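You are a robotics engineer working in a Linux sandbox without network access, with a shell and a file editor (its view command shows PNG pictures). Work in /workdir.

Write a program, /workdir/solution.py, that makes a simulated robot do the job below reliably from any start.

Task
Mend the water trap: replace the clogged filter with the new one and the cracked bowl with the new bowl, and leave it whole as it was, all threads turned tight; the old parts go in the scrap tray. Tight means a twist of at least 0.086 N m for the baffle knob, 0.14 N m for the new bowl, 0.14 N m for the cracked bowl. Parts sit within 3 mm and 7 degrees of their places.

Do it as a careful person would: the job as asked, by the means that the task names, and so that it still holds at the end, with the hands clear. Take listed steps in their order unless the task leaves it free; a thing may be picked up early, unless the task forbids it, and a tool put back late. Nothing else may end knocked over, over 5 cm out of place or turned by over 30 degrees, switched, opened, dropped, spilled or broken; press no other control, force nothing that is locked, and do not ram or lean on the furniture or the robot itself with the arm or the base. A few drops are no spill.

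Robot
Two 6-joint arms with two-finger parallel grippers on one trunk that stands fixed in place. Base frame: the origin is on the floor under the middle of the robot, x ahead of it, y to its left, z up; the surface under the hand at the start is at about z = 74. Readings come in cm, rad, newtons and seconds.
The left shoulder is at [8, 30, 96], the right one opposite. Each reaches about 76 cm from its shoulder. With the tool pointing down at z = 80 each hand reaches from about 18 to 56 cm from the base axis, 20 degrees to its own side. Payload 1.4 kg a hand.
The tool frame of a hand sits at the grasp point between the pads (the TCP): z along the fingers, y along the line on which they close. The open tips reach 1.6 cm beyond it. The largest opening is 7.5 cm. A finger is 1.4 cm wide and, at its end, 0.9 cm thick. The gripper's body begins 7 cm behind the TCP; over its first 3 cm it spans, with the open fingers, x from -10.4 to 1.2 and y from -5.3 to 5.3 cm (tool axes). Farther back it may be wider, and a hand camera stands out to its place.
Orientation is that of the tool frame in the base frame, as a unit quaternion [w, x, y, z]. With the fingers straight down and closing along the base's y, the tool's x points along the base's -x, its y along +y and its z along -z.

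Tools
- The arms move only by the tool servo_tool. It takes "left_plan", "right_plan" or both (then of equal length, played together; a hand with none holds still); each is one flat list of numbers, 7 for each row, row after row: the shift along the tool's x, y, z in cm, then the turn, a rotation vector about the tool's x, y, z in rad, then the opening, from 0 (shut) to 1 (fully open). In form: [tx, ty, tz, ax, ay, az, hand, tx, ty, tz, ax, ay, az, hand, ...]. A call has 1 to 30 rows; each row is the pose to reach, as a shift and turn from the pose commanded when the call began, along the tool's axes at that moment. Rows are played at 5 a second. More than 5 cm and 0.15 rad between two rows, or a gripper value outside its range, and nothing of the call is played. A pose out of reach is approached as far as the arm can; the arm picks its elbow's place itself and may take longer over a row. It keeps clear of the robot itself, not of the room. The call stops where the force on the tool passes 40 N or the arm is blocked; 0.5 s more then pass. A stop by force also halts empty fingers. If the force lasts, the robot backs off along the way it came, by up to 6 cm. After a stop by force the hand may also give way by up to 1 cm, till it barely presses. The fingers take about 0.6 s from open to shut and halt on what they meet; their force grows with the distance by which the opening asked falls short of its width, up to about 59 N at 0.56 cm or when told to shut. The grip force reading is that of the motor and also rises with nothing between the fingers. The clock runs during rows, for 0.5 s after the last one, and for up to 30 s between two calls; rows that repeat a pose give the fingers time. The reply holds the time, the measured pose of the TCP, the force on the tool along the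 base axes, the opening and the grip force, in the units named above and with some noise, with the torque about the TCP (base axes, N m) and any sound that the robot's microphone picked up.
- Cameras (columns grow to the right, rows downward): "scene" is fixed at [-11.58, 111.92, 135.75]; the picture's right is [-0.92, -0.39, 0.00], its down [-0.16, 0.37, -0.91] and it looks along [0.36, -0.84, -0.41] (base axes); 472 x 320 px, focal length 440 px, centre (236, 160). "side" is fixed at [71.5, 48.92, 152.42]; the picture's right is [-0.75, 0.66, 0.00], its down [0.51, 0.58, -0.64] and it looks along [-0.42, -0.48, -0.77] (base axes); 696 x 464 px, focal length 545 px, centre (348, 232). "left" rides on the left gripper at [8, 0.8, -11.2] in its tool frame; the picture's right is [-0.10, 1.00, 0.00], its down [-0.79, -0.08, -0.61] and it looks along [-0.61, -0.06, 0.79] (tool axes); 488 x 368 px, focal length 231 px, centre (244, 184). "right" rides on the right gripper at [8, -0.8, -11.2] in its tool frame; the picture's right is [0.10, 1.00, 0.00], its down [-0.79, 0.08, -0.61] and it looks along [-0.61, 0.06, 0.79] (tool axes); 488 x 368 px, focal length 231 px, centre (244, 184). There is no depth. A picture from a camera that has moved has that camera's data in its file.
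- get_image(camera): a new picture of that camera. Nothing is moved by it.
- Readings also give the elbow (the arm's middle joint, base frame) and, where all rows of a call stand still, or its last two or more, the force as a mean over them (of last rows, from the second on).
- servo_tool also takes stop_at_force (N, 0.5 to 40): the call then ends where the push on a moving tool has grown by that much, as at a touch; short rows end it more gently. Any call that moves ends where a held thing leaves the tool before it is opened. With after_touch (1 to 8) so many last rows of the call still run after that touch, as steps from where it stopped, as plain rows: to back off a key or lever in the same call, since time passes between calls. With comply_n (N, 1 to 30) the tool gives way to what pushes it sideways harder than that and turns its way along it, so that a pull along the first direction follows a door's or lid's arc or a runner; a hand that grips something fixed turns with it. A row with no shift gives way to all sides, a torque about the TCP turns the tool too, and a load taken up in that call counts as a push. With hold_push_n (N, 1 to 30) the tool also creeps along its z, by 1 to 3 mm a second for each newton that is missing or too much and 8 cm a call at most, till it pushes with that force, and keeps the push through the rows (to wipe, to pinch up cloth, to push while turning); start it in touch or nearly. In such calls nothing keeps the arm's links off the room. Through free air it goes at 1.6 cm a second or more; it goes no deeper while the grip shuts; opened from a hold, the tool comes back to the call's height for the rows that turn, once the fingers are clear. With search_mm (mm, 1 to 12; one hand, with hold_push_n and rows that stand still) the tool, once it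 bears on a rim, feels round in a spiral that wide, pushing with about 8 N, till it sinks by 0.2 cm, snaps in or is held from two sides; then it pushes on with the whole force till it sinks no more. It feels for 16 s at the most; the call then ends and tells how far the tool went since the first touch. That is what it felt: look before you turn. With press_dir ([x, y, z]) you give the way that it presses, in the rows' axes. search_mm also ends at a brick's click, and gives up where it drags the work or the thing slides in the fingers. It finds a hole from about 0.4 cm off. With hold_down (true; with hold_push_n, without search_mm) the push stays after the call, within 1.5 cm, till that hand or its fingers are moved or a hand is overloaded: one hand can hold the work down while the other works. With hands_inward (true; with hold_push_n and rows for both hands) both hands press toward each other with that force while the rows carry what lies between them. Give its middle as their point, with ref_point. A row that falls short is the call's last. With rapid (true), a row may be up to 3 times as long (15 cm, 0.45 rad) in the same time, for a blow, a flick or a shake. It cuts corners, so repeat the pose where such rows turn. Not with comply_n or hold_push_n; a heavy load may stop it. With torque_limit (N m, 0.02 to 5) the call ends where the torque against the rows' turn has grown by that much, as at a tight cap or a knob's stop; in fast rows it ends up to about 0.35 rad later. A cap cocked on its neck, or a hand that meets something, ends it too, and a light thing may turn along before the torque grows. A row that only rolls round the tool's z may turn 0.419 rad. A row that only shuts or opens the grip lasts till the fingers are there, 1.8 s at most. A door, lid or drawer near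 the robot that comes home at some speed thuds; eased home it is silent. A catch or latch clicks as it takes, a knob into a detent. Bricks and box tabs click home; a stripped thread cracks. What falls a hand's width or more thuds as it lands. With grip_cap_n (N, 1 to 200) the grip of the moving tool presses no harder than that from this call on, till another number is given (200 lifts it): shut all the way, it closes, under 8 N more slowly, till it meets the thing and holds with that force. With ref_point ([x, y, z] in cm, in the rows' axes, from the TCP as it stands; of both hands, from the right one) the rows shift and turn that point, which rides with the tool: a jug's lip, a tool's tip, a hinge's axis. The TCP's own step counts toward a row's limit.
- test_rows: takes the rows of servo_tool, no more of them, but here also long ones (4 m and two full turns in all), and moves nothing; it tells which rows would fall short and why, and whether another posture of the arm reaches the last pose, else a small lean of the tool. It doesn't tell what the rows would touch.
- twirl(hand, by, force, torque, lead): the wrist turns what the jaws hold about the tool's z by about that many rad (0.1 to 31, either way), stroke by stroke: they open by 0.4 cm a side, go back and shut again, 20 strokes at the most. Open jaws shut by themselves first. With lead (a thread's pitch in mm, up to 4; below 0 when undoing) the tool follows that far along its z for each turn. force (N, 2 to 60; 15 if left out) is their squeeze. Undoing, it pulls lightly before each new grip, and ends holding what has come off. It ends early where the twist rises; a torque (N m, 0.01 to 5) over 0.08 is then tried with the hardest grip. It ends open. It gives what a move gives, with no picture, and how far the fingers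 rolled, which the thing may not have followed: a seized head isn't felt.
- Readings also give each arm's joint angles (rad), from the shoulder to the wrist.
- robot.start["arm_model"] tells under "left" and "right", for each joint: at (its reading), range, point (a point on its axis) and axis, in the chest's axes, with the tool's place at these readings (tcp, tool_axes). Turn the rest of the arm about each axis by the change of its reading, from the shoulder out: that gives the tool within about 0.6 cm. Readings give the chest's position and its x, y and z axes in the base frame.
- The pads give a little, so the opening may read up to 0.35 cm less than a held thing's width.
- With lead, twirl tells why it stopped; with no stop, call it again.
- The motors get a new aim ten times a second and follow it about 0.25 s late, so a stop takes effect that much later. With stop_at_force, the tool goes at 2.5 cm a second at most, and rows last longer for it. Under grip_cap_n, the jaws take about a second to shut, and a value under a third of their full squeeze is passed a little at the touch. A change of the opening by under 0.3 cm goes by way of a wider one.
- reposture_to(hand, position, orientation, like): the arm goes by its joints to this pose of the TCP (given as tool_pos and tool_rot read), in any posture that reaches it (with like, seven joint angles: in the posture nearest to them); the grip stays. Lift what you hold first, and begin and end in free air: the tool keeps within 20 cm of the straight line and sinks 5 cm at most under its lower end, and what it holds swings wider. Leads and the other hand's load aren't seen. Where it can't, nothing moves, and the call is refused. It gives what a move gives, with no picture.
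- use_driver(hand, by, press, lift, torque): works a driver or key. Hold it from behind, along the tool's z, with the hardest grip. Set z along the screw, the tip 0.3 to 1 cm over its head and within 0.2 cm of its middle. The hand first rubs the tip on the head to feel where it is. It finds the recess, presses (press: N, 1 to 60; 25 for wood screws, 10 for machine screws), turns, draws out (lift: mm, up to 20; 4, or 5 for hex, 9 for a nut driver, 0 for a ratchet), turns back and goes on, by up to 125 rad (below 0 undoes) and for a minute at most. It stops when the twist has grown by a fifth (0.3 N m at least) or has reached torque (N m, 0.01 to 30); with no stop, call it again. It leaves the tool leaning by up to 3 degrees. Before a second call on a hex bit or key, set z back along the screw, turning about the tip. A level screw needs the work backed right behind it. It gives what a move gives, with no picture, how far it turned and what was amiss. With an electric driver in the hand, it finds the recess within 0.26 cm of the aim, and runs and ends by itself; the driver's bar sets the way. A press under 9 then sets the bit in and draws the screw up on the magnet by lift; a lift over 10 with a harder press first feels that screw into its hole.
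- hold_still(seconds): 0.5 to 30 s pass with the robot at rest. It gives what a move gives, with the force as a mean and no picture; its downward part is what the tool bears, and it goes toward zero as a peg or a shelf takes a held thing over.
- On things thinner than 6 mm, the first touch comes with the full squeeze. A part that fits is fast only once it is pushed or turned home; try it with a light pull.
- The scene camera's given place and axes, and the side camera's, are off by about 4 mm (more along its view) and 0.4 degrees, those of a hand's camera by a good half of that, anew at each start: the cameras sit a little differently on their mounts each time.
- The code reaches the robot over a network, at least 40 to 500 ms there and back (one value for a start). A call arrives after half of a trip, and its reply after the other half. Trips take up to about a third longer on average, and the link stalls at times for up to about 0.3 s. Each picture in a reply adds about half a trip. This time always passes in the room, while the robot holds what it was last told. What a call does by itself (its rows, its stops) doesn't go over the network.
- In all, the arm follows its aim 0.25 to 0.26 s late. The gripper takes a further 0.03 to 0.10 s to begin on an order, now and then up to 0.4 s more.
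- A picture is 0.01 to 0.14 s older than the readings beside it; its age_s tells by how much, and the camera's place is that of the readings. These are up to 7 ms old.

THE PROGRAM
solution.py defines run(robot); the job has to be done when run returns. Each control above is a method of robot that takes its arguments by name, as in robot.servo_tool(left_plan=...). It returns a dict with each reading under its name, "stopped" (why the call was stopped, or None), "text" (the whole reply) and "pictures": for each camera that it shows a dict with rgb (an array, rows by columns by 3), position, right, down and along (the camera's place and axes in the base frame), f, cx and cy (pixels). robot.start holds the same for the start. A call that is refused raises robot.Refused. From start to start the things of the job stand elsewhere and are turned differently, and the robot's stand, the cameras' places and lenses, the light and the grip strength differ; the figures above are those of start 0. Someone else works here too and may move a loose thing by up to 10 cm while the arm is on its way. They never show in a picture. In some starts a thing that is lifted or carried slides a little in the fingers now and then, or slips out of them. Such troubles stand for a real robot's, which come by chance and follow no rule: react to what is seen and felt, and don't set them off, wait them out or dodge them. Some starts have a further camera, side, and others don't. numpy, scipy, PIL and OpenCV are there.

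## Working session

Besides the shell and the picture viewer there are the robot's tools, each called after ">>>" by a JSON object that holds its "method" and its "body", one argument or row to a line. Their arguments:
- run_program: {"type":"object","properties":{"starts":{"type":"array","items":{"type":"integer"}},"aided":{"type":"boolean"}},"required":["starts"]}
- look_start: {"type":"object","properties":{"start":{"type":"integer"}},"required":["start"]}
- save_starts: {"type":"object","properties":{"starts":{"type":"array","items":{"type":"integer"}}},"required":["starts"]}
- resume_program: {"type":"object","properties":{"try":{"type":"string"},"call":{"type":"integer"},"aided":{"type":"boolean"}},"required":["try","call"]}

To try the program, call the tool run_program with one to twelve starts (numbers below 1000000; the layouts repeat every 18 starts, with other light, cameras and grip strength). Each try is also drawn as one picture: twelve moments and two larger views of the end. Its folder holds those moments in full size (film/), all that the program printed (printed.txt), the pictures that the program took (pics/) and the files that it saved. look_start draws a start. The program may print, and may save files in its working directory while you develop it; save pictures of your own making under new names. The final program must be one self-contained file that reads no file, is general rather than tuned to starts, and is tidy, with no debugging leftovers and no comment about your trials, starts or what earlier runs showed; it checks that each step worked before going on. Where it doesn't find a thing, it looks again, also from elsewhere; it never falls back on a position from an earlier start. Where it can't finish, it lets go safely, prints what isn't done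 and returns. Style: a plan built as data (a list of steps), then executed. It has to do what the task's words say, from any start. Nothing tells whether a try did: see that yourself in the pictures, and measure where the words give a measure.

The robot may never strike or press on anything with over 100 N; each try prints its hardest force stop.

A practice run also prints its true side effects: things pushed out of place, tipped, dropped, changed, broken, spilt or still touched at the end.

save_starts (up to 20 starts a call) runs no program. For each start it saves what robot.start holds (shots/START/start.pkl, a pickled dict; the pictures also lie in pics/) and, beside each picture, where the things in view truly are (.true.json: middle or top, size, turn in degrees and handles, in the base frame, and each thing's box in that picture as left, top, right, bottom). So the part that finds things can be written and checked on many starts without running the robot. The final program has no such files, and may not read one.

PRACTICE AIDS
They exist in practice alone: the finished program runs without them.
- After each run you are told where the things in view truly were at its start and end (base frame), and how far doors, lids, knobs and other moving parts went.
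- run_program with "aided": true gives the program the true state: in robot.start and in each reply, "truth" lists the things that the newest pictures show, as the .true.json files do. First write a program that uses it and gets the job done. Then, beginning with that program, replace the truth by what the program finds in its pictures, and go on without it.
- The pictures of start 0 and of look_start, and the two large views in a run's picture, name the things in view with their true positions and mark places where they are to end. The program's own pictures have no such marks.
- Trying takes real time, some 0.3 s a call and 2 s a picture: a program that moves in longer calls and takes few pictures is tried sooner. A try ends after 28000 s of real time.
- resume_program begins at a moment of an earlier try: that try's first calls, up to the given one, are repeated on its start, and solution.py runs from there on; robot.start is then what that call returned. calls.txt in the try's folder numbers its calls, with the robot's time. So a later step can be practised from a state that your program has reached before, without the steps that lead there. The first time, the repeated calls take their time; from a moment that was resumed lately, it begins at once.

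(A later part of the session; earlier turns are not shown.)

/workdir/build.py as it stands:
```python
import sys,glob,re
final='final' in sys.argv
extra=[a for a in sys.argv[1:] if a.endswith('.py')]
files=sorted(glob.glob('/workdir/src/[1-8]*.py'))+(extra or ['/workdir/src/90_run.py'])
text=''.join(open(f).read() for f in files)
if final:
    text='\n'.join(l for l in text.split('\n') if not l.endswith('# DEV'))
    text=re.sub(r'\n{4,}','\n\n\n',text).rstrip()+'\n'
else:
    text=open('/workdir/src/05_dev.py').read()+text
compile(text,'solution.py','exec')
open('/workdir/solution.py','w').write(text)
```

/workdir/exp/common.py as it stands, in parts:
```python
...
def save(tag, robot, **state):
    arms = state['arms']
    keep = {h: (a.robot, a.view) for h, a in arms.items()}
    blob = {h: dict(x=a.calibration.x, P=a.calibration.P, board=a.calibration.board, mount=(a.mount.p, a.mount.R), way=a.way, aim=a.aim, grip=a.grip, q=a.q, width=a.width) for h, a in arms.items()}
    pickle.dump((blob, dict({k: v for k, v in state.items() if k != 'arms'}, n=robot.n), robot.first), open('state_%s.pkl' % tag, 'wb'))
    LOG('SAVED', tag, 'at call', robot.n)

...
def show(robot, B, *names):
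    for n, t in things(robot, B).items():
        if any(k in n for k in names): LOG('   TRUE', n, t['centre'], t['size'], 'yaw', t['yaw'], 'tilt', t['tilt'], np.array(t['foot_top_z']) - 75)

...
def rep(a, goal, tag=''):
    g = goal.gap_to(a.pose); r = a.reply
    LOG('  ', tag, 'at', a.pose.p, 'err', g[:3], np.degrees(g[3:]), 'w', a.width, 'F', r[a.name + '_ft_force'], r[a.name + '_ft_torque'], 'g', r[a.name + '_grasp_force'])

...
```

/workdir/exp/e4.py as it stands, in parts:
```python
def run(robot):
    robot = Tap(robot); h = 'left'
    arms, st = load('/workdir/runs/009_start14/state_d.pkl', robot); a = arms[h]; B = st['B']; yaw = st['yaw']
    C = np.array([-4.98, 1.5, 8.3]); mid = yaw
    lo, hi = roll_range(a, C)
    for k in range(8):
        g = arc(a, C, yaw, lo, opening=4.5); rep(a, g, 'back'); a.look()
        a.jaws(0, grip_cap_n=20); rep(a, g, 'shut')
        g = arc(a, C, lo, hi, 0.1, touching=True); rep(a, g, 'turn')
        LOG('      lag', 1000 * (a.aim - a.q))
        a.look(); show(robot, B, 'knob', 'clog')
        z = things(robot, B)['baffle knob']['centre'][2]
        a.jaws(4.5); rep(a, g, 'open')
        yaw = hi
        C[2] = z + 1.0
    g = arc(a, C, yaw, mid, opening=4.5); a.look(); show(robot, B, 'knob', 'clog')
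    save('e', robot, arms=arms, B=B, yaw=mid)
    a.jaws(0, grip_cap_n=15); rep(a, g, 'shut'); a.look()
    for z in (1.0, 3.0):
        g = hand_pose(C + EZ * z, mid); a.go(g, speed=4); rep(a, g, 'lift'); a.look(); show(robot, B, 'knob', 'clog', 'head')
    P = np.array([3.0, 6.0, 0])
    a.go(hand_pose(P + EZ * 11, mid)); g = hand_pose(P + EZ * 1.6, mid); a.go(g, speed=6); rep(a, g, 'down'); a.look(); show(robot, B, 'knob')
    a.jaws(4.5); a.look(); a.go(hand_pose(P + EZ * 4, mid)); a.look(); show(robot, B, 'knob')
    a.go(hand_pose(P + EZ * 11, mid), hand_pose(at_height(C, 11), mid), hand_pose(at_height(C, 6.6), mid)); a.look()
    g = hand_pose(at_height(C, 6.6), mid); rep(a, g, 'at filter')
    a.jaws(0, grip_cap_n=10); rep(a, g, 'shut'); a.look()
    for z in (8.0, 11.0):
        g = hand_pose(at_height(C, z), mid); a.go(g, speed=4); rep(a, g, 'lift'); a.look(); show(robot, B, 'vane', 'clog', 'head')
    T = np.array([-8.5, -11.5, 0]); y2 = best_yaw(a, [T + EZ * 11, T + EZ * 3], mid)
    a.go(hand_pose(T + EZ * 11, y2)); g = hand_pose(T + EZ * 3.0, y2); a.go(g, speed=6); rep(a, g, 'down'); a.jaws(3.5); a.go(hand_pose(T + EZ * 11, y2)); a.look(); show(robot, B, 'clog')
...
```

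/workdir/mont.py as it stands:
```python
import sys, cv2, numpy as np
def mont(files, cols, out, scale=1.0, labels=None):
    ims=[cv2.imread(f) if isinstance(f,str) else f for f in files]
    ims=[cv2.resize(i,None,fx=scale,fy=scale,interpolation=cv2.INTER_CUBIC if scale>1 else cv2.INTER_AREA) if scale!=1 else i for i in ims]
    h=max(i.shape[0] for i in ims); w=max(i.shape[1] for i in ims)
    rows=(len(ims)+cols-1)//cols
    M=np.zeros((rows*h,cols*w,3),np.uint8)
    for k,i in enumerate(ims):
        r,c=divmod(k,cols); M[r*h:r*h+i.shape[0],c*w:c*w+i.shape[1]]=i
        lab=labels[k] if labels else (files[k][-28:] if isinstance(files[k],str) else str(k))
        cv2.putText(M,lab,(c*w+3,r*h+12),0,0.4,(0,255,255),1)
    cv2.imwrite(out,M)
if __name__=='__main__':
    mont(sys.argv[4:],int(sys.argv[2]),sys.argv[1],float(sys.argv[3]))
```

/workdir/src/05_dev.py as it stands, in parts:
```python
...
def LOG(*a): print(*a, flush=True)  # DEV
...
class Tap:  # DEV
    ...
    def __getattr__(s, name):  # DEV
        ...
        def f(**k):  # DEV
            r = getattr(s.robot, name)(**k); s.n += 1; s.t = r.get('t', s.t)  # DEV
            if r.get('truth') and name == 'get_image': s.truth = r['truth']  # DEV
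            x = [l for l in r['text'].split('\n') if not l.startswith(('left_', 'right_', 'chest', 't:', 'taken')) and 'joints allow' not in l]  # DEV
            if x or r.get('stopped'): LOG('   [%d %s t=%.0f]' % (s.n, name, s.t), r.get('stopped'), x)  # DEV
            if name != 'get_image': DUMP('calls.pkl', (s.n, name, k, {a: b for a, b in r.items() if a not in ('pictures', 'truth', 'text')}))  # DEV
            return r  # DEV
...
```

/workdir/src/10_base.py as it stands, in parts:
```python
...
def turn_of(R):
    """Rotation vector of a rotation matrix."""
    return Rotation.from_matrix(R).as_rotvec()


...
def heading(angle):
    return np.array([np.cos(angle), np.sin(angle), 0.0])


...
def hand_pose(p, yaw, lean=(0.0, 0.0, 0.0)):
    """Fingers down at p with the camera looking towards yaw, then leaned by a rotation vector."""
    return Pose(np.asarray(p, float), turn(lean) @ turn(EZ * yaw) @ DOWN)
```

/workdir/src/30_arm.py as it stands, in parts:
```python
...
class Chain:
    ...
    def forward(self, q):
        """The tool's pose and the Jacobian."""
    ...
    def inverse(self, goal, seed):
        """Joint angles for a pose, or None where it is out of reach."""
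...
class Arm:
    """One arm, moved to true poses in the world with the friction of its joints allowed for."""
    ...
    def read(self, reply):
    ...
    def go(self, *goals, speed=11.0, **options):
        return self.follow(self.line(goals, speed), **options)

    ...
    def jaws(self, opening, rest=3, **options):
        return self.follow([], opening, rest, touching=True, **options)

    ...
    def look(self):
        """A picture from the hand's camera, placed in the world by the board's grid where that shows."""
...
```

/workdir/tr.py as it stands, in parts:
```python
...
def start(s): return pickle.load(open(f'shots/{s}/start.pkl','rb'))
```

>>> {"method": "resume_program", "body": {
  "try": "009_start14",
  "call": 131,
  "aided": true
}}

```text
start 14: the program ran to its end; ended at 489 s after 98 calls; force stops 1, the hardest at 40 N; side effects: trap head was pushed out of place; picture: runs/010_start14/film.png
truly, at the start (base frame, cm): new filter middle [21.6, 27.6, 75.2], turned -87.0 degrees; new bowl middle [28.7, 23.0, 78.6], turned 38.0 degrees; cracked bowl middle [30.5, 6.5, 81.6], turned -90.0 degrees; scrap tray top [31.0, -8.0, 75.4], turned -90.0 degrees; water trap head middle [30.0, 6.5, 78.7], turned -90.0 degrees; scrap tray middle [31.0, -8.0, 76.2], turned -90.0 degrees; repair board middle [35.5, 5.0, 75.0], turned -90.0 degrees; trap leaflet middle [66.8, 4.8, 87.3], turned -86.0 degrees
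truly, at the end (base frame, cm): swirl vane middle [37.8, 8.6, 78.6], turned -115.0 degrees; new filter middle [21.6, 27.6, 75.2], turned -87.0 degrees; baffle knob middle [37.7, 8.6, 82.8], turned 81.0 degrees; new bowl middle [28.7, 23.0, 78.6], turned 38.0 degrees; clogged filter middle [37.7, 8.6, 80.4], turned -115.0 degrees; cracked bowl middle [36.1, -8.3, 77.5], turned -6.0 degrees; scrap tray top [31.4, -7.5, 75.4], turned -90.0 degrees; water trap head middle [37.3, 8.8, 78.7], turned -115.0 degrees; repair board middle [35.5, 5.0, 75.0], turned -90.0 degrees; scrap tray middle [31.4, -7.5, 76.2], turned -90.0 degrees; trap leaflet middle [66.8, 4.8, 87.3], turned -86.0 degrees
66] None ['stops so far: 1, the hardest at 40 N']
   shut at [0.62 3.46 9.84] err [5.6  1.96 3.24] [  7.64 -15.62  -1.57] w 1.22 F [0.6, 1.6, 7.2] [0.07, -0.06, -0.03] g 8.1
fix left pw 0.85 n 1254 surprise 23 [0.07 0.11 0.06] [ 0.14 -0.1  -0.06]
   [214 servo_tool t=468] stopped in row 6 (left hand): the held thing left the tool; the commanded pose is now the measured one ['stops so far: 1, the hardest at 40 N', 'stopped in row 6 (left hand): the held thing left the tool; the commanded pose is now the measured one']
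   lift at [ 0.19  3.17 10.06] err [5.17 1.67 2.06] [  6.77 -13.78  -1.87] w 0.0 F [1.0, -0.3, 2.1] [0.0, 0.03, -0.02] g 3.7
fix left pw 0.82 n 1239 surprise 51 [-0.13 -0.11 -0.08] [-0.32  0.35  0.02]
   TRUE swirl vane [2.1 3.6 3.6] [2.6, 2.6, 1.2] yaw -115.0 tilt 0 [3.  4.2]
   TRUE clogged filter [2.1 3.6 5.4] [1.9, 1.9, 2.4] yaw -115.0 tilt 0 [4.2 6.6]
   TRUE water trap head [1.7 3.8 3.8] [7.6, 5.3, 7.5] yaw -115.0 tilt 0 [0.  7.5]
   [216 servo_tool t=472] None ['stops so far: 1, the hardest at 40 N']
   lift at [-4.98  2.    9.94] err [-0.    0.5  -1.06] [1.22 0.75 0.03] w 0.0 F [1.7, -1.1, -1.0] [0.01, -0.08, -0.06] g 2.8
fix left pw 0.80 n 1217 surprise 5 [ 0.08  0.03 -0.04] [ 0.06 -0.21  0.  ]
   TRUE swirl vane [2.1 3.6 3.6] [2.6, 2.6, 1.2] yaw -115.0 tilt 0 [3.  4.2]
   TRUE clogged filter [2.1 3.6 5.4] [1.9, 1.9, 2.4] yaw -115.0 tilt 0 [4.2 6.6]
   TRUE water trap head [1.7 3.8 3.7] [7.6, 5.3, 7.5] yaw -115.0 tilt 0 [0.  7.5]
   [218 servo_tool t=475] None ['stops so far: 1, the hardest at 40 N']
   [219 servo_tool t=477] None ['stops so far: 1, the hardest at 40 N']
   down at [ -8.51 -11.62   2.84] err [-0.01 -0.12 -0.16] [ 0.29 -0.11  0.18] w 0.0 F [1.2, -0.5, 1.6] [0.0, 0.04, -0.01] g 3.1
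   [220 servo_tool t=479] None ['stops so far: 1, the hardest at 40 N']
   [221 servo_tool t=481] None ['stops so far: 1, the hardest at 40 N']
fix left pw 0.90 n 619 surprise 2 [-0.11 -0.01 -0.06] [ 0.06 -0.13  0.03]
   [223 servo_tool t=484] None ['stops so far: 1, the hardest at 40 N']
fix left pw 0.89 n 1238 surprise 1 [-0.01  0.03  0.  ] [ 0.09  0.01 -0.04]
   [225 servo_tool t=486] None ['stops so far: 1, the hardest at 40 N']
fix left pw 0.95 n 1256 surprise 3 [-0.02  0.02 -0.01] [-0.03  0.17  0.07]
   [227 servo_tool t=488] None ['stops so far: 1, the hardest at 40 N']
fix left pw 0.94 n 1280 surprise 42 [-0.06 -0.02  0.17] [ 0.2  -0.22 -0.18]
   [229 servo_tool t=489] None ['stops so far: 1, the hardest at 40 N']
SAVED f at call 229
```

```bash
cd /workdir; grep -v -e '^fix' runs/010_start14/printed.txt | cut -c1-200; ls runs/010_start14/pics | grep png | tr '\n' ' '
```

```text
   back at [-5.07  1.58  8.31] err [-0.09  0.08  0.01] [0.15 0.18 0.25] w 4.53 F [2.0, -3.2, -1.2] [0.08, 0.04, 0.06] g 0.1
   shut at [-4.96  1.53  8.34] err [0.02 0.03 0.04] [-0.05 -0.13 -0.07] w 2.47 F [2.1, -4.0, 0.3] [0.07, 0.07, 0.05] g 16.7
   turn at [-4.98  1.52  8.37] err [0.   0.02 0.  ] [-0.09 -0.01 -0.24] w 2.47 F [2.5, -1.6, 0.3] [-0.01, 0.0, -0.1] g 17.2
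      lag [  4.12 -19.88  18.34 -14.5   10.65  21.06]
   TRUE baffle knob [-5.   1.5  7.4] [2.6, 2.6, 1.4] yaw 148.0 tilt 0 [6.7 8.1]
   TRUE clogged filter [-5.   1.5  5.4] [1.9, 1.9, 2.4] yaw -89.0 tilt 0 [4.2 6.6]
   open at [-4.98  1.51  8.36] err [ 0.    0.01 -0.01] [-0.06 -0.04  0.43] w 4.46 F [3.0, -1.3, -1.1] [0.0, 0.04, -0.01] g 0.1
   back at [-5.16  1.37  8.39] err [-0.18 -0.13 -0.01] [-0.2   0.06 -0.31] w 4.46 F [2.9, -3.5, -0.8] [0.06, 0.0, 0.08] g 0.1
   shut at [-5.14  1.32  8.39] err [-0.16 -0.18 -0.01] [-0.27  0.03 -0.48] w 2.47 F [1.7, -2.3, 0.6] [0.02, 0.01, 0.06] g 16.5
   turn at [-5.02  1.65  8.45] err [-0.04  0.15 -0.02] [ 0.32  0.2  -0.5 ] w 2.47 F [2.8, -2.0, 1.2] [-0.03, 0.06, -0.07] g 16.4
      lag [  5.84 -23.27  21.92 -22.67   7.92  25.67]
   TRUE baffle knob [-5.1  1.5  7.4] [2.6, 2.6, 1.4] yaw 26.0 tilt 1 [6.7 8.2]
   TRUE clogged filter [-5.   1.5  5.4] [1.9, 1.9, 2.4] yaw -89.0 tilt 1 [4.2 6.6]
   open at [-4.95  1.59  8.41] err [ 0.03  0.09 -0.05] [ 0.14 -0.22  0.11] w 4.48 F [3.7, -2.2, 0.2] [0.02, 0.06, -0.04] g 0.1
   back at [-5.12  1.45  8.31] err [-0.14 -0.05 -0.09] [ 0.11  0.29 -0.32] w 4.48 F [1.5, -3.6, -1.2] [0.08, -0.03, 0.05] g 0.1
   shut at [-5.07  1.37  8.33] err [-0.09 -0.13 -0.07] [-0.09  0.2  -0.69] w 2.49 F [1.2, -4.3, -0.3] [0.05, 0.01, 0.0] g 16.9
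   turn at [-5.01  1.6   8.4 ] err [-0.03  0.1  -0.07] [ 0.28  0.03 -0.22] w 2.48 F [2.7, -1.6, 0.6] [-0.04, -0.01, -0.08] g 16.7
      lag [  2.65 -23.07  19.21 -17.     5.16  19.1 ]
   TRUE baffle knob [-5.   1.5  7.5] [2.6, 2.6, 1.4] yaw -96.0 tilt 0 [6.8 8.2]
   TRUE clogged filter [-5.   1.5  5.4] [1.9, 1.9, 2.4] yaw -89.0 tilt 0 [4.2 6.6]
   open at [-4.94  1.53  8.56] err [0.04 0.03 0.1 ] [ 0.07 -0.39  0.35] w 4.5 F [3.6, -1.4, -1.0] [0.0, 0.07, -0.07] g 0.0
   back at [-4.97  1.32  8.56] err [ 0.01 -0.18  0.06] [ 0.1  -0.15 -0.28] w 4.5 F [2.4, -3.0, -0.5] [0.04, -0.01, 0.08] g 0.0
   shut at [-4.97  1.27  8.54] err [ 0.01 -0.23  0.04] [-0.15 -0.21 -0.54] w 2.48 F [1.2, -3.2, 0.2] [0.04, 0.03, 0.05] g 16.3
   turn at [-5.05  1.65  8.57] err [-0.07  0.15  0.01] [ 0.15  0.06 -0.19] w 2.48 F [2.2, -1.7, 0.6] [0.0, 0.01, -0.06] g 16.3
      lag [  5.54 -18.67  16.08 -17.42   8.26  19.42]
   TRUE baffle knob [-5.   1.6  7.6] [2.6, 2.6, 1.4] yaw 143.0 tilt 1 [6.9 8.3]
   TRUE clogged filter [-5.   1.6  5.4] [1.9, 1.9, 2.4] yaw -89.0 tilt 1 [4.2 6.7]
   open at [-4.99  1.57  8.57] err [-0.01  0.07  0.01] [ 0.09 -0.18  0.1 ] w 4.46 F [3.9, -1.8, -0.4] [-0.04, 0.07, -0.02] g 0.0
   back at [-5.06  1.4   8.61] err [-0.08 -0.1   0.01] [ 0.08 -0.14 -0.08] w 4.46 F [2.1, -3.3, -0.9] [0.04, -0.01, 0.03] g 0.2
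   shut at [-5.09  1.43  8.6 ] err [-0.11 -0.07  0.  ] [-0.19 -0.14 -0.62] w 2.51 F [2.2, -3.2, 0.5] [0.07, 0.0, 0.08] g 16.6
   turn at [-5.02  1.6   8.68] err [-0.04  0.1   0.01] [ 0.17  0.02 -0.62] w 2.51 F [2.5, -2.1, -0.1] [0.04, 0.09, -0.08] g 16.2
      lag [  3.59 -20.57  18.8  -17.97   6.84  26.75]
   TRUE baffle knob [-5.   1.5  7.6] [2.6, 2.6, 1.4] yaw 21.0 tilt 0 [6.9 8.3]
   TRUE clogged filter [-5.   1.5  5.4] [1.9, 1.9, 2.4] yaw -89.0 tilt 0 [4.2 6.6]
   open at [-4.98  1.55  8.7 ] err [-0.    0.05  0.04] [-0.06 -0.42 -0.19] w 4.5 F [3.2, -1.5, -1.2] [0.02, 0.09, -0.06] g 0.2
   back at [-5.12  1.35  8.58] err [-0.14 -0.15 -0.02] [ 0.01 -0.08 -0.55] w 4.5 F [2.5, -4.0, -0.2] [0.08, 0.03, 0.05] g 0.0
   shut at [-5.12  1.34  8.64] err [-0.14 -0.16  0.04] [-0.33 -0.22 -0.87] w 2.5 F [1.2, -2.2, -0.1] [0.01, 0.0, 0.0] g 16.8
   turn at [-5.01  1.67  8.71] err [-0.03  0.17  0.05] [ 0.22 -0.06 -0.38] w 2.5 F [3.7, -2.2, -0.3] [0.03, 0.12, -0.06] g 16.7
      lag [  4.51 -17.68  17.53 -18.94   5.69  23.82]
   TRUE baffle knob [-5.   1.5  7.7] [2.6, 2.6, 1.4] yaw -101.0 tilt 0 [7.  8.4]
   TRUE clogged filter [-5.   1.5  5.4] [1.9, 1.9, 2.4] yaw -89.0 tilt 0 [4.2 6.6]
   open at [-4.99  1.65  8.7 ] err [-0.01  0.15  0.03] [ 0.04 -0.45 -0.19] w 4.48 F [1.7, -1.0, -0.5] [0.0, 0.07, -0.05] g 0.0
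   back at [-5.05  1.4   8.71] err [-0.07 -0.1   0.01] [ 0.06 -0.17 -0.29] w 4.48 F [1.9, -3.9, -0.6] [0.04, 0.03, 0.03] g 0.1
   shut at [-5.05  1.38  8.72] err [-0.07 -0.12  0.02] [-0.2  -0.28 -0.72] w 2.5 F [1.2, -3.2, 0.1] [0.05, 0.05, 0.05] g 16.8
   turn at [-5.02  1.62  8.78] err [-0.04  0.12  0.02] [ 0.14  0.04 -0.41] w 2.5 F [0.8, -1.8, -0.3] [-0.01, 0.04, -0.05] g 16.8
      lag [  4.58 -20.09  19.14 -18.87   8.05  24.18]
   TRUE baffle knob [-5.   1.5  7.8] [2.6, 2.6, 1.4] yaw 137.0 tilt 0 [7.  8.5]
   TRUE clogged filter [-5.   1.5  5.4] [1.9, 1.9, 2.4] yaw -89.0 tilt 0 [4.2 6.6]
   open at [-4.93  1.54  8.82] err [0.05 0.04 0.06] [-0.   -0.32  0.22] w 4.52 F [3.6, -1.9, -1.4] [0.01, 0.04, -0.06] g 0.1
   back at [-5.04  1.34  8.82] err [-0.06 -0.16  0.02] [ 0.02 -0.16 -0.12] w 4.52 F [2.0, -4.1, 0.0] [0.07, 0.01, 0.09] g 0.0
   shut at [-5.06  1.41  8.77] err [-0.08 -0.09 -0.03] [-0.12 -0.2  -0.54] w 2.5 F [1.1, -3.7, 0.3] [0.02, 0.02, 0.07] g 19.5
   turn at [-5.07  1.59  8.84] err [-0.09  0.09 -0.03] [-0.01 -0.19 -0.68] w 2.5 F [3.0, -1.8, 0.6] [-0.01, 0.07, -0.06] g 19.5
      lag [  2.73 -16.64  11.51  -9.66   7.27  26.77]
   TRUE baffle knob [-5.1  1.5  7.8] [2.6, 2.6, 1.4] yaw 15.0 tilt 1 [7.1 8.5]
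   TRUE clogged filter [-5.1  1.5  5.4] [1.9, 1.9, 2.4] yaw -89.0 tilt 0 [4.2 6.6]
   open at [-5.03  1.59  8.79] err [-0.05  0.09 -0.08] [ 0.05 -0.24 -0.23] w 4.52 F [2.6, -0.4, -0.5] [-0.01, 0.04, -0.03] g 0.0
   TRUE baffle knob [-5.   1.5  7.8] [2.6, 2.6, 1.4] yaw 15.0 tilt 0 [7.1 8.5]
   TRUE clogged filter [-5.   1.5  5.4] [1.9, 1.9, 2.4] yaw -89.0 tilt 0 [4.2 6.6]
SAVED e at call 196
   shut at [-4.84  1.42  9.12] err [ 0.14 -0.08  0.32] [-0.36 -0.58 -0.36] w 2.51 F [-3.1, 3.8, -0.1] [0.0, -0.09, 0.06] g 12.7
   lift at [-4.9   1.43  9.25] err [ 0.08 -0.07 -0.55] [-0.29 -0.38 -0.42] w 2.51 F [0.0, 0.9, -3.6] [-0.01, -0.09, -0.07] g 13.2
   TRUE baffle knob [-5.   1.5  7.9] [2.6, 2.6, 1.4] yaw 14.0 tilt 0 [7.2 8.6]
   TRUE clogged filter [-5.   1.5  5.5] [1.9, 1.9, 2.4] yaw -89.0 tilt 0 [4.3 6.7]
   TRUE water trap head [-5.4  1.5  3.8] [7.6, 5.3, 7.5] yaw -89.0 tilt 0 [0.1 7.6]
   lift at [-5.32  1.89 11.7 ] err [-0.34  0.39 -0.1 ] [ 0.95  0.92 -0.1 ] w 2.51 F [-0.1, 0.2, -4.8] [-0.05, -0.08, -0.06] g 13.8
   TRUE baffle knob [-5.5  2.  10.4] [2.6, 2.6, 1.4] yaw 15.0 tilt 1 [ 9.7 11.1]
   TRUE clogged filter [-5.6  2.   8. ] [1.9, 1.9, 2.4] yaw -90.0 tilt 1 [6.8 9.2]
   TRUE water trap head [-6.   2.   6.4] [7.6, 5.3, 7.5] yaw -90.0 tilt 1 [ 2.5 10.2]
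   [204 servo_tool t=454] stopped in row 2 (left hand): the held thing left the tool; the commanded pose is now the measured one ['stopped in row 2 (left hand): the held thing left the tool; the comma
   down at [ 3.12  5.86 11.66] err [ 0.12 -0.14 10.06] [-0.25 -0.44  0.24] w 0.2 F [0.9, -0.3, 1.0] [-0.02, 0.03, -0.02] g 0.1
   TRUE baffle knob [4.1 6.5 7.8] [2.6, 2.6, 1.4] yaw 7.0 tilt 0 [7.1 8.5]
   TRUE baffle knob [4.1 6.5 7.8] [2.6, 2.6, 1.4] yaw 7.0 tilt 0 [7.1 8.5]
   [210 servo_tool t=462] stopped in row 9 (left hand): the force on the tool passed its limit at 40 N (the readings are from after the stop); the commanded pose is now the measured one ['stops so far
   at filter at [0.18 3.15 9.42] err [5.16 1.65 2.82] [  6.52 -14.03  -1.55] w 4.6 F [-1.2, -1.3, 6.5] [0.12, -0.13, 0.0] g 0.6
   [212 servo_tool t=466] None ['stops so far: 1, the hardest at 40 N']
   shut at [0.62 3.46 9.84] err [5.6  1.96 3.24] [  7.64 -15.62  -1.57] w 1.22 F [0.6, 1.6, 7.2] [0.07, -0.06, -0.03] g 8.1
   [214 servo_tool t=468] stopped in row 6 (left hand): the held thing left the tool; the commanded pose is now the measured one ['stops so far: 1, the hardest at 40 N', 'stopped in row 6 (left hand):
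   lift at [ 0.19  3.17 10.06] err [5.17 1.67 2.06] [  6.77 -13.78  -1.87] w 0.0 F [1.0, -0.3, 2.1] [0.0, 0.03, -0.02] g 3.7
   TRUE swirl vane [2.1 3.6 3.6] [2.6, 2.6, 1.2] yaw -115.0 tilt 0 [3.  4.2]
   TRUE clogged filter [2.1 3.6 5.4] [1.9, 1.9, 2.4] yaw -115.0 tilt 0 [4.2 6.6]
   TRUE water trap head [1.7 3.8 3.8] [7.6, 5.3, 7.5] yaw -115.0 tilt 0 [0.  7.5]
   [216 servo_tool t=472] None ['stops so far: 1, the hardest at 40 N']
   lift at [-4.98  2.    9.94] err [-0.    0.5  -1.06] [1.22 0.75 0.03] w 0.0 F [1.7, -1.1, -1.0] [0.01, -0.08, -0.06] g 2.8
   TRUE swirl vane [2.1 3.6 3.6] [2.6, 2.6, 1.2] yaw -115.0 tilt 0 [3.  4.2]
   TRUE clogged filter [2.1 3.6 5.4] [1.9, 1.9, 2.4] yaw -115.0 tilt 0 [4.2 6.6]
   TRUE water trap head [1.7 3.8 3.7] [7.6, 5.3, 7.5] yaw -115.0 tilt 0 [0.  7.5]
   [218 servo_tool t=475] None ['stops so far: 1, the hardest at 40 N']
   [219 servo_tool t=477] None ['stops so far: 1, the hardest at 40 N']
   down at [ -8.51 -11.62   2.84] err [-0.01 -0.12 -0.16] [ 0.29 -0.11  0.18] w 0.0 F [1.2, -0.5, 1.6] [0.0, 0.04, -0.01] g 3.1
   [220 servo_tool t=479] None ['stops so far: 1, the hardest at 40 N']
   [221 servo_tool t=481] None ['stops so far: 1, the hardest at 40 N']
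   [223 servo_tool t=484] None ['stops so far: 1, the hardest at 40 N']
   [225 servo_tool t=486] None ['stops so far: 1, the hardest at 40 N']
   [227 servo_tool t=488] None ['stops so far: 1, the hardest at 40 N']
   [229 servo_tool t=489] None ['stops so far: 1, the hardest at 40 N']
SAVED f at call 229
168_left.png 172_left.png 177_left.png 181_left.png 186_left.png 191_left.png 195_left.png 200_left.png 204_left.png 209_left.png 213_left.png 218_left.png 222_left.png 227_left.png 231_left.png 236_left.png 239_left.png 241_left.png 243_left.png 245_left.png 248_left.png 250_left.png 253_left.png 255_left.png 257_left.png 259_left.png 261_left.png 266_left.png 269_left.png 271_left.png 273_left.png 
```

```bash
cd /workdir; sed -i "s/'t:', 'taken'))/'t:', 'taken', 'stops so far', 'stopped'))/" src/05_dev.py
python3 - <<'EOF'
s=open('/workdir/exp/e4.py').read()
s=s.replace("runs/009_start14/state_d","runs/010_start14/state_e").replace("8.3]); mid","8.8]); mid").replace("range(8)","range(8)")
s=s.replace("""rep(a, g, 'back'); a.look()
        a.jaws(0, grip_cap_n=20); rep(a, g, 'shut')""","""
        a.jaws(0, grip_cap_n=20)""").replace("""        LOG('      lag', 1000 * (a.aim - a.q))
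        a.look(); show(robot, B, 'knob', 'clog')""","""        a.look(); show(robot, B, 'knob')""").replace("a.jaws(4.5); rep(a, g, 'open')","a.jaws(4.5)").replace("save('e'","save('e2'")
open('/workdir/exp/e4.py','w').write(s)
EOF
python3 build.py exp/common.py exp/e4.py
```

```text
(no output)
```

>>> {"method": "resume_program", "body": {
  "try": "010_start14",
  "call": 196,
  "aided": true
}}

```text
start 14: the program ran to its end; ended at 673 s after 90 calls; force stops 0; side effects: none; picture: runs/011_start14/film.png
truly, at the start (base frame, cm): new filter middle [21.6, 27.6, 75.2], turned -87.0 degrees; new bowl middle [28.7, 23.0, 78.6], turned 38.0 degrees; cracked bowl middle [30.5, 6.5, 81.6], turned -90.0 degrees; scrap tray top [31.0, -8.0, 75.4], turned -90.0 degrees; water trap head middle [30.0, 6.5, 78.7], turned -90.0 degrees; scrap tray middle [31.0, -8.0, 76.2], turned -90.0 degrees; repair board middle [35.5, 5.0, 75.0], turned -90.0 degrees; trap leaflet middle [66.8, 4.8, 87.3], turned -86.0 degrees
truly, at the end (base frame, cm): swirl vane middle [30.5, 6.5, 78.6], turned -91.0 degrees; new filter middle [21.6, 27.6, 75.2], turned -87.0 degrees; baffle knob middle [37.9, 11.3, 75.7], turned 121.0 degrees; new bowl middle [28.7, 23.0, 78.6], turned 38.0 degrees; clogged filter middle [27.2, -6.7, 76.6], turned -88.0 degrees; cracked bowl middle [36.1, -8.3, 77.5], turned -6.0 degrees; scrap tray top [31.4, -7.4, 75.4], turned -90.0 degrees; water trap head middle [30.1, 6.5, 78.7], turned -90.0 degrees; repair board middle [35.5, 5.0, 75.0], turned -90.0 degrees; scrap tray middle [31.4, -7.4, 76.2], turned -90.0 degrees; trap leaflet middle [66.8, 4.8, 87.3], turned -86.0 degrees
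 [ 9.9 11.3]
   TRUE clogged filter [-5.   1.5  5.4] [1.9, 1.9, 2.4] yaw -91.0 tilt 0 [4.2 6.6]
   TRUE water trap head [-5.4  1.6  3.7] [7.6, 5.3, 7.5] yaw -90.0 tilt 0 [0.  7.5]
   down at [2.71 6.19 2.06] err [-0.29  0.19  0.46] [ 0.13  0.35 -0.07] w 2.47 F [0.0, -0.8, 7.2] [0.06, 0.01, -0.03] g 11.3
fix left pw 0.89 n 1677 surprise 2 [-0.02 -0.07  0.05] [-0.07  0.02 -0.1 ]
   TRUE baffle knob [2.4 6.3 0.7] [2.6, 2.6, 1.4] yaw 121.0 tilt 1 [0.  1.5]
fix left pw 0.92 n 1585 surprise 6 [-0.02  0.03 -0.04] [-0.01  0.06  0.06]
fix left pw 0.86 n 1628 surprise 4 [-0.01 -0.05 -0.06] [-0.09  0.02  0.02]
   TRUE baffle knob [2.4 6.3 0.7] [2.6, 2.6, 1.4] yaw 121.0 tilt 0 [0.  1.4]
fix left pw 0.95 n 1284 surprise 1 [0.   0.05 0.05] [0.04 0.03 0.02]
   at filter at [-5.21  2.02  6.74] err [-0.23  0.52  0.14] [ 0.19  0.23 -0.01] w 4.48 F [-0.5, 0.6, 1.5] [0.03, 0.06, -0.08] g 0.1
   shut at [-5.23  1.94  6.68] err [-0.25  0.44  0.08] [0.01 0.24 0.41] w 1.8 F [0.1, 0.2, 2.3] [0.08, 0.0, -0.02] g 6.2
fix left pw 0.93 n 1299 surprise 3 [-0.01  0.01 -0.03] [-0.03  0.03  0.05]
   lift at [-5.09  1.8   7.84] err [-0.11  0.3  -0.16] [0.65 0.88 0.34] w 1.8 F [-1.6, 1.6, -2.7] [-0.12, 0.01, -0.04] g 6.6
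fix left pw 0.92 n 1244 surprise 3 [-0.02  0.   -0.03] [0.05 0.11 0.08]
   TRUE swirl vane [-4.9  1.5  3.6] [2.6, 2.6, 1.2] yaw -91.0 tilt 1 [3.  4.3]
   TRUE clogged filter [-4.8  1.5  6.6] [1.9, 1.9, 2.4] yaw -90.0 tilt 1 [5.3 7.8]
   TRUE water trap head [-5.4  1.5  3.8] [7.6, 5.3, 7.5] yaw -90.0 tilt 1 [0.  7.6]
   lift at [-4.69  1.39 10.67] err [ 0.29 -0.11 -0.33] [-0.15 -0.22  0.25] w 1.8 F [0.3, 1.6, -2.5] [-0.06, 0.0, 0.02] g 6.6
fix left pw 0.87 n 1213 surprise 2 [ 0.02 -0.01 -0.01] [ 0.01 -0.09  0.06]
   TRUE swirl vane [-5.   1.5  3.6] [2.6, 2.6, 1.2] yaw -91.0 tilt 0 [3.  4.2]
   TRUE clogged filter [-4.4  1.   9.4] [1.9, 1.9, 2.4] yaw -90.0 tilt 0 [ 8.2 10.6]
   TRUE water trap head [-5.4  1.5  3.7] [7.6, 5.3, 7.5] yaw -90.0 tilt 0 [0.  7.5]
   down at [ -8.67 -11.46   2.99] err [-0.17  0.04 -0.01] [-0.06 -0.03  0.12] w 1.8 F [-1.2, 4.4, 4.8] [-0.08, 0.0, -0.03] g 6.4
fix left pw 0.91 n 642 surprise 1 [-0.08 -0.06 -0.05] [ 0.06 -0.06 -0.01]
   TRUE clogged filter [ -8.3 -11.7   1.6] [1.9, 1.9, 2.4] yaw -88.0 tilt 0 [0.4 2.8]
fix left pw 0.85 n 1277 surprise 1 [-0.    0.01  0.02] [ 0.05 -0.09 -0.01]
fix left pw 0.94 n 1258 surprise 1 [0.   0.04 0.03] [0.09 0.03 0.02]
fix left pw 0.94 n 1282 surprise 1 [ 0.02  0.01 -0.01] [-0.   -0.01  0.05]
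SAVED f at call 286
```

```bash
cd /workdir; grep -v -e '^fix' runs/011_start14/printed.txt | cut -c1-150 | head -34; ls runs/011_start14/pics | grep png | tr '\n' ' '
```

```text
   turn at [-5.    1.72  8.78] err [-0.02  0.22 -0.09] [ 0.42 -0.19 -0.63] w 2.49 F [2.3, -1.7, 0.7] [-0.01, 0.02, -0.08] g 16.6
   TRUE baffle knob [-5.1  1.5  7.9] [2.6, 2.6, 1.4] yaw -108.0 tilt 1 [7.2 8.6]
   turn at [-4.92  1.64  9.04] err [0.06 0.14 0.07] [ 0.2  -0.13 -0.22] w 2.51 F [3.2, -2.2, -0.4] [0.06, 0.01, 0.0] g 16.3
   TRUE baffle knob [-4.9  1.5  7.9] [2.6, 2.6, 1.4] yaw 130.0 tilt 1 [7.2 8.6]
   turn at [-4.8   1.69  8.96] err [ 0.18  0.19 -0.01] [ 0.36 -0.44 -0.12] w 2.49 F [3.2, -2.2, -0.8] [0.06, 0.01, -0.04] g 19.5
   TRUE baffle knob [-4.8  1.6  8. ] [2.6, 2.6, 1.4] yaw 10.0 tilt 1 [7.3 8.7]
   turn at [-4.89  1.62  9.22] err [0.09 0.12 0.15] [ 0.17  0.01 -0.55] w 2.52 F [2.9, -2.3, 0.6] [0.01, 0.05, -0.06] g 16.4
   TRUE baffle knob [-4.9  1.4  8.2] [2.6, 2.6, 1.4] yaw -107.0 tilt 0 [7.5 8.9]
   turn at [-4.84  1.73  9.3 ] err [0.14 0.23 0.03] [ 0.41 -0.2  -0.32] w 2.54 F [3.7, -1.8, -0.1] [0.08, 0.02, -0.06] g 18.1
   TRUE baffle knob [-4.9  1.6  7.9] [2.6, 2.6, 1.4] yaw 131.0 tilt 0 [7.2 8.6]
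   turn at [-4.89  1.62  8.98] err [0.09 0.12 0.01] [ 0.14 -0.21 -0.59] w 2.51 F [2.3, -2.0, 1.5] [0.01, -0.01, -0.04] g 17.2
   TRUE baffle knob [-4.9  1.5  7.9] [2.6, 2.6, 1.4] yaw 10.0 tilt 1 [7.2 8.7]
   turn at [-4.9   1.72  8.9 ] err [ 0.08  0.22 -0.07] [ 0.02 -0.21 -0.37] w 2.5 F [2.7, -2.2, -0.6] [0.07, 0.01, -0.04] g 16.2
   TRUE baffle knob [-4.9  1.6  8. ] [2.6, 2.6, 1.4] yaw -112.0 tilt 1 [7.3 8.7]
   turn at [-4.89  1.69  9.04] err [ 0.09  0.19 -0.02] [ 0.29 -0.42 -0.23] w 2.48 F [3.5, -1.4, -0.2] [0.06, 0.02, -0.07] g 19.3
   TRUE baffle knob [-4.9  1.6  8. ] [2.6, 2.6, 1.4] yaw 127.0 tilt 1 [7.3 8.8]
   TRUE baffle knob [-5.   1.5  7.9] [2.6, 2.6, 1.4] yaw 127.0 tilt 0 [7.2 8.6]
   TRUE clogged filter [-5.   1.5  5.4] [1.9, 1.9, 2.4] yaw -91.0 tilt 0 [4.2 6.6]
SAVED e2 at call 253
   shut at [-4.76  1.44  9.31] err [ 0.22 -0.06  0.31] [-0.3  -0.82 -0.35] w 2.48 F [-2.8, 3.5, 0.2] [-0.04, -0.09, 0.03] g 12.4
   lift at [-5.05  1.48  9.86] err [-0.07 -0.02 -0.14] [ 0.15 -0.03  0.19] w 2.48 F [1.0, 0.2, -3.0] [0.03, -0.06, -0.02] g 12.2
   TRUE baffle knob [-5.2  1.7  8.4] [2.6, 2.6, 1.4] yaw 126.0 tilt 1 [7.6 9.1]
   TRUE clogged filter [-5.   1.5  5.4] [1.9, 1.9, 2.4] yaw -91.0 tilt 0 [4.2 6.6]
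   TRUE water trap head [-5.4  1.6  3.7] [7.6, 5.3, 7.5] yaw -90.0 tilt 0 [0.  7.5]
   lift at [-4.93  1.51 12.03] err [0.05 0.01 0.03] [ 0.14  0.05 -0.06] w 2.48 F [0.2, 0.1, -2.4] [0.01, -0.05, 0.06] g 12.5
   TRUE baffle knob [-5.2  1.6 10.6] [2.6, 2.6, 1.4] yaw 126.0 tilt 1 [ 9.9 11.3]
   TRUE clogged filter [-5.   1.5  5.4] [1.9, 1.9, 2.4] yaw -91.0 tilt 0 [4.2 6.6]
   TRUE water trap head [-5.4  1.6  3.7] [7.6, 5.3, 7.5] yaw -90.0 tilt 0 [0.  7.5]
   down at [2.71 6.19 2.06] err [-0.29  0.19  0.46] [ 0.13  0.35 -0.07] w 2.47 F [0.0, -0.8, 7.2] [0.06, 0.01, -0.03] g 11.3
   TRUE baffle knob [2.4 6.3 0.7] [2.6, 2.6, 1.4] yaw 121.0 tilt 1 [0.  1.5]
   TRUE baffle knob [2.4 6.3 0.7] [2.6, 2.6, 1.4] yaw 121.0 tilt 0 [0.  1.4]
   at filter at [-5.21  2.02  6.74] err [-0.23  0.52  0.14] [ 0.19  0.23 -0.01] w 4.48 F [-0.5, 0.6, 1.5] [0.03, 0.06, -0.08] g 0.1
   shut at [-5.23  1.94  6.68] err [-0.25  0.44  0.08] [0.01 0.24 0.41] w 1.8 F [0.1, 0.2, 2.3] [0.08, 0.0, -0.02] g 6.2
   lift at [-5.09  1.8   7.84] err [-0.11  0.3  -0.16] [0.65 0.88 0.34] w 1.8 F [-1.6, 1.6, -2.7] [-0.12, 0.01, -0.04] g 6.6
240_left.png 246_left.png 254_left.png 262_left.png 269_left.png 277_left.png 285_left.png 293_left.png 300_left.png 304_left.png 306_left.png 308_left.png 310_left.png 313_left.png 315_left.png 317_left.png 319_left.png 321_left.png 323_left.png 325_left.png 331_left.png 333_left.png 335_left.png 337_left.png 
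```

```bash
cd /workdir; python3 - <<'EOF'
import cv2
from mont import mont
P='runs/011_start14/pics/'
fs=['300','304','308','313','315','317','319','323','333','335','337','331']
ims=[cv2.imread(P+f+'_left.png')[50:250,144:344] for f in fs]
mont(ims,4,'view/m.png',2.4,fs)
EOF
```

```text
(no output)
```

View /workdir/view/m.png

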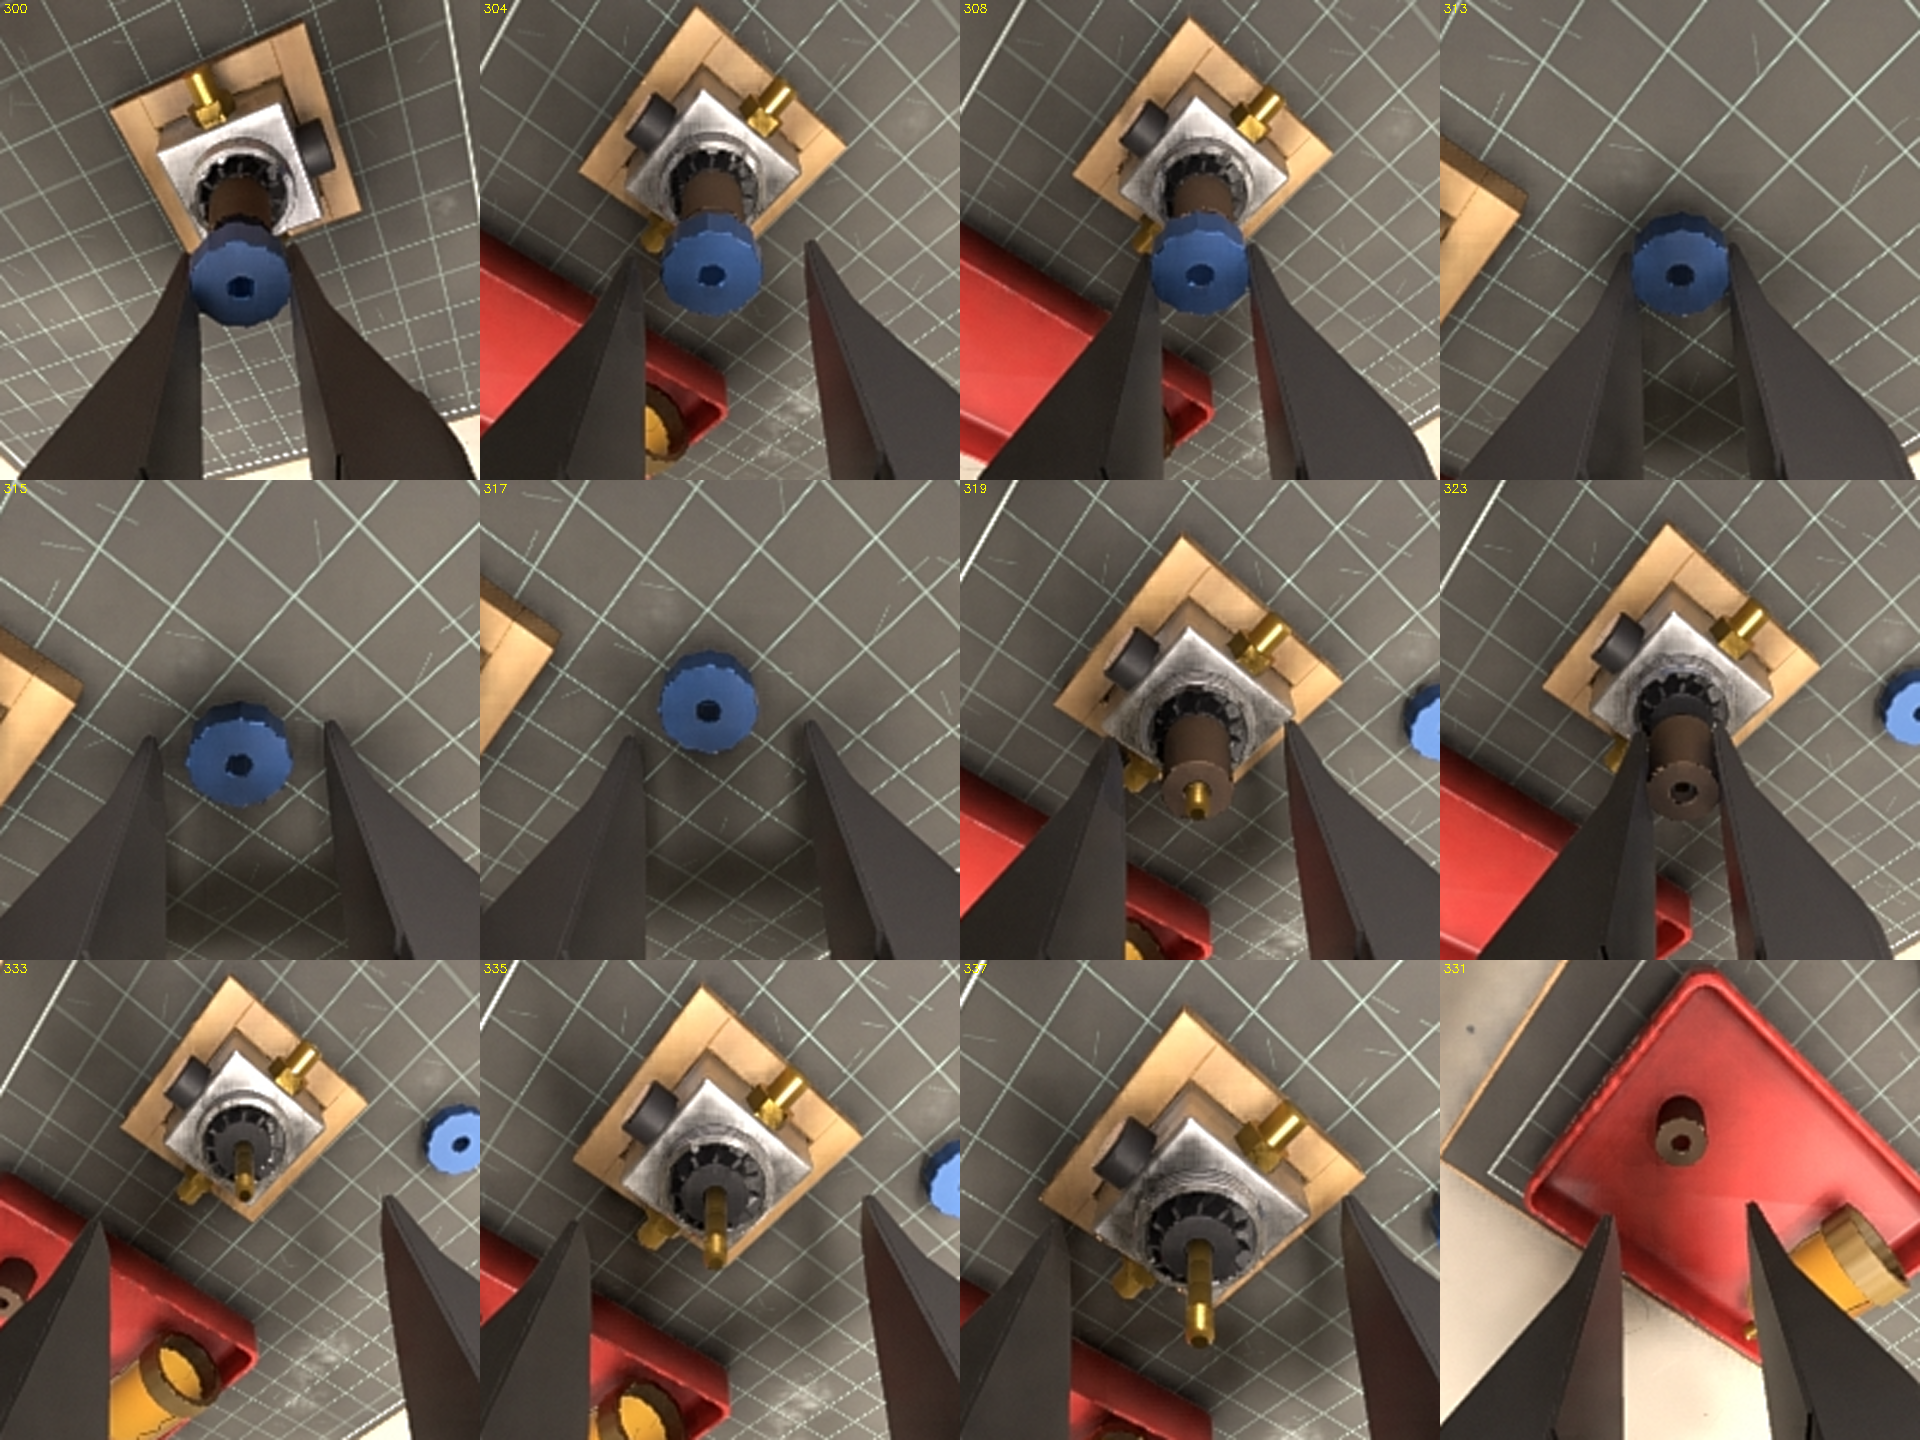

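```bash
cd /workdir; cat > exp/e5.py <<'EOF'

def raw(a, aims, rest=1):
    origin, rows = a.chain.forward(a.aim)[0].inverse(), []
    for aim in list(aims) + [aims[-1]] * rest:
        step = origin @ a.chain.forward(aim)[0]
        rows += [*step.p, *turn_of(step.R), 1.0]
    a.read(a.robot.servo_tool(**{a.name + '_plan': [float(v) for v in rows]}))
    a.aim = aims[-1]

def run(robot):
    robot = Tap(robot); pickle.dump({k: v for k, v in robot.start.items() if k != 'pictures'}, open('first.pkl', 'wb'))
    B = np.array([40.0, 0, 75]); rng = np.random.default_rng(1)
    arms = {n: Arm(robot, n, B) for n in ('left', 'right')}
    arms['right'].go(hand_pose(np.array([22, -42, 98]) - B, 0))
    for h in ('left', 'right'):
        a = arms[h]
        for r, bear, roll in ((22, -0.3, 0), (32, -0.8, 1.2), (44, -0.6, 0), (47, -0.9, -1.7), (30, -0.2, -1.7), (38, -0.5, 0.3)):
            p = a.shoulder + r * heading(bear * a.side); p[2] = 14
            a.go(hand_pose(p, (bear + roll) * a.side))
            c = a.aim.copy(); s = np.array([1, 1, -1, 1, 1, 1.0])
            for d, rest in ((0.035, 1), (-0.035, 1), (0.035, 1), (0.035, 8), (0.040, 1), (0.042, 1), (0.02, 1), (0.01, 1), (0.0, 1), (-0.005, 1), (-0.01, 1), (-0.015, 1), (-0.02, 1)):
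                raw(a, [a.aim + (c + s * d - a.aim) * k for k in (0.33, 0.66, 1)], rest)
        a.go(hand_pose(np.array([22, 42 * a.side, 98]) - B, 0))
EOF
python3 build.py exp/common.py exp/e5.py
```

```text
(no output)
```

>>> {"method": "run_program", "body": {
  "starts": [14,9],
  "aided": true
}}

```text
start 14: the program ran to its end; ended at 306 s after 171 calls; force stops 0; side effects: none; picture: runs/012_start14/film.png
truly, at the start (base frame, cm): new filter middle [21.6, 27.6, 75.2], turned -87.0 degrees; new bowl middle [28.7, 23.0, 78.6], turned 38.0 degrees; cracked bowl middle [30.5, 6.5, 81.6], turned -90.0 degrees; scrap tray top [31.0, -8.0, 75.4], turned -90.0 degrees; water trap head middle [30.0, 6.5, 78.7], turned -90.0 degrees; scrap tray middle [31.0, -8.0, 76.2], turned -90.0 degrees; repair board middle [35.5, 5.0, 75.0], turned -90.0 degrees; trap leaflet middle [66.8, 4.8, 87.3], turned -86.0 degrees
truly, at the end (base frame, cm): new filter middle [21.6, 27.6, 75.2], turned -87.0 degrees; new bowl middle [28.7, 23.0, 78.6], turned 38.0 degrees; cracked bowl middle [30.5, 6.5, 81.6], turned -90.0 degrees; scrap tray top [31.0, -8.0, 75.4], turned -90.0 degrees; scrap tray middle [31.0, -8.0, 76.2], turned -90.0 degrees; water trap head middle [30.0, 6.5, 78.7], turned -90.0 degrees

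start 9: the program ran to its end; ended at 363 s after 171 calls; force stops 0; side effects: none; picture: runs/012_start9/film.png
truly, at the start (base frame, cm): new filter middle [40.9, 6.5, 76.2], turned 25.0 degrees; new bowl middle [38.8, -4.4, 78.6], turned 83.0 degrees; cracked bowl middle [30.5, -3.5, 81.6], turned -90.0 degrees; scrap tray top [31.0, -18.0, 75.4], turned -90.0 degrees; scrap tray middle [31.0, -18.0, 76.2], turned -90.0 degrees; water trap head middle [30.1, -3.5, 78.7], turned -90.0 degrees; repair board middle [35.5, -5.0, 75.0], turned -90.0 degrees; trap leaflet middle [65.5, -5.1, 87.3], turned -90.0 degrees
truly, at the end (base frame, cm): new filter middle [40.9, 6.5, 76.2], turned 25.0 degrees; new bowl middle [38.8, -4.4, 78.6], turned 83.0 degrees; cracked bowl middle [30.5, -3.5, 81.6], turned -90.0 degrees; scrap tray top [31.0, -18.0, 75.4], turned -90.0 degrees; scrap tray middle [31.0, -18.0, 76.2], turned -90.0 degrees
```

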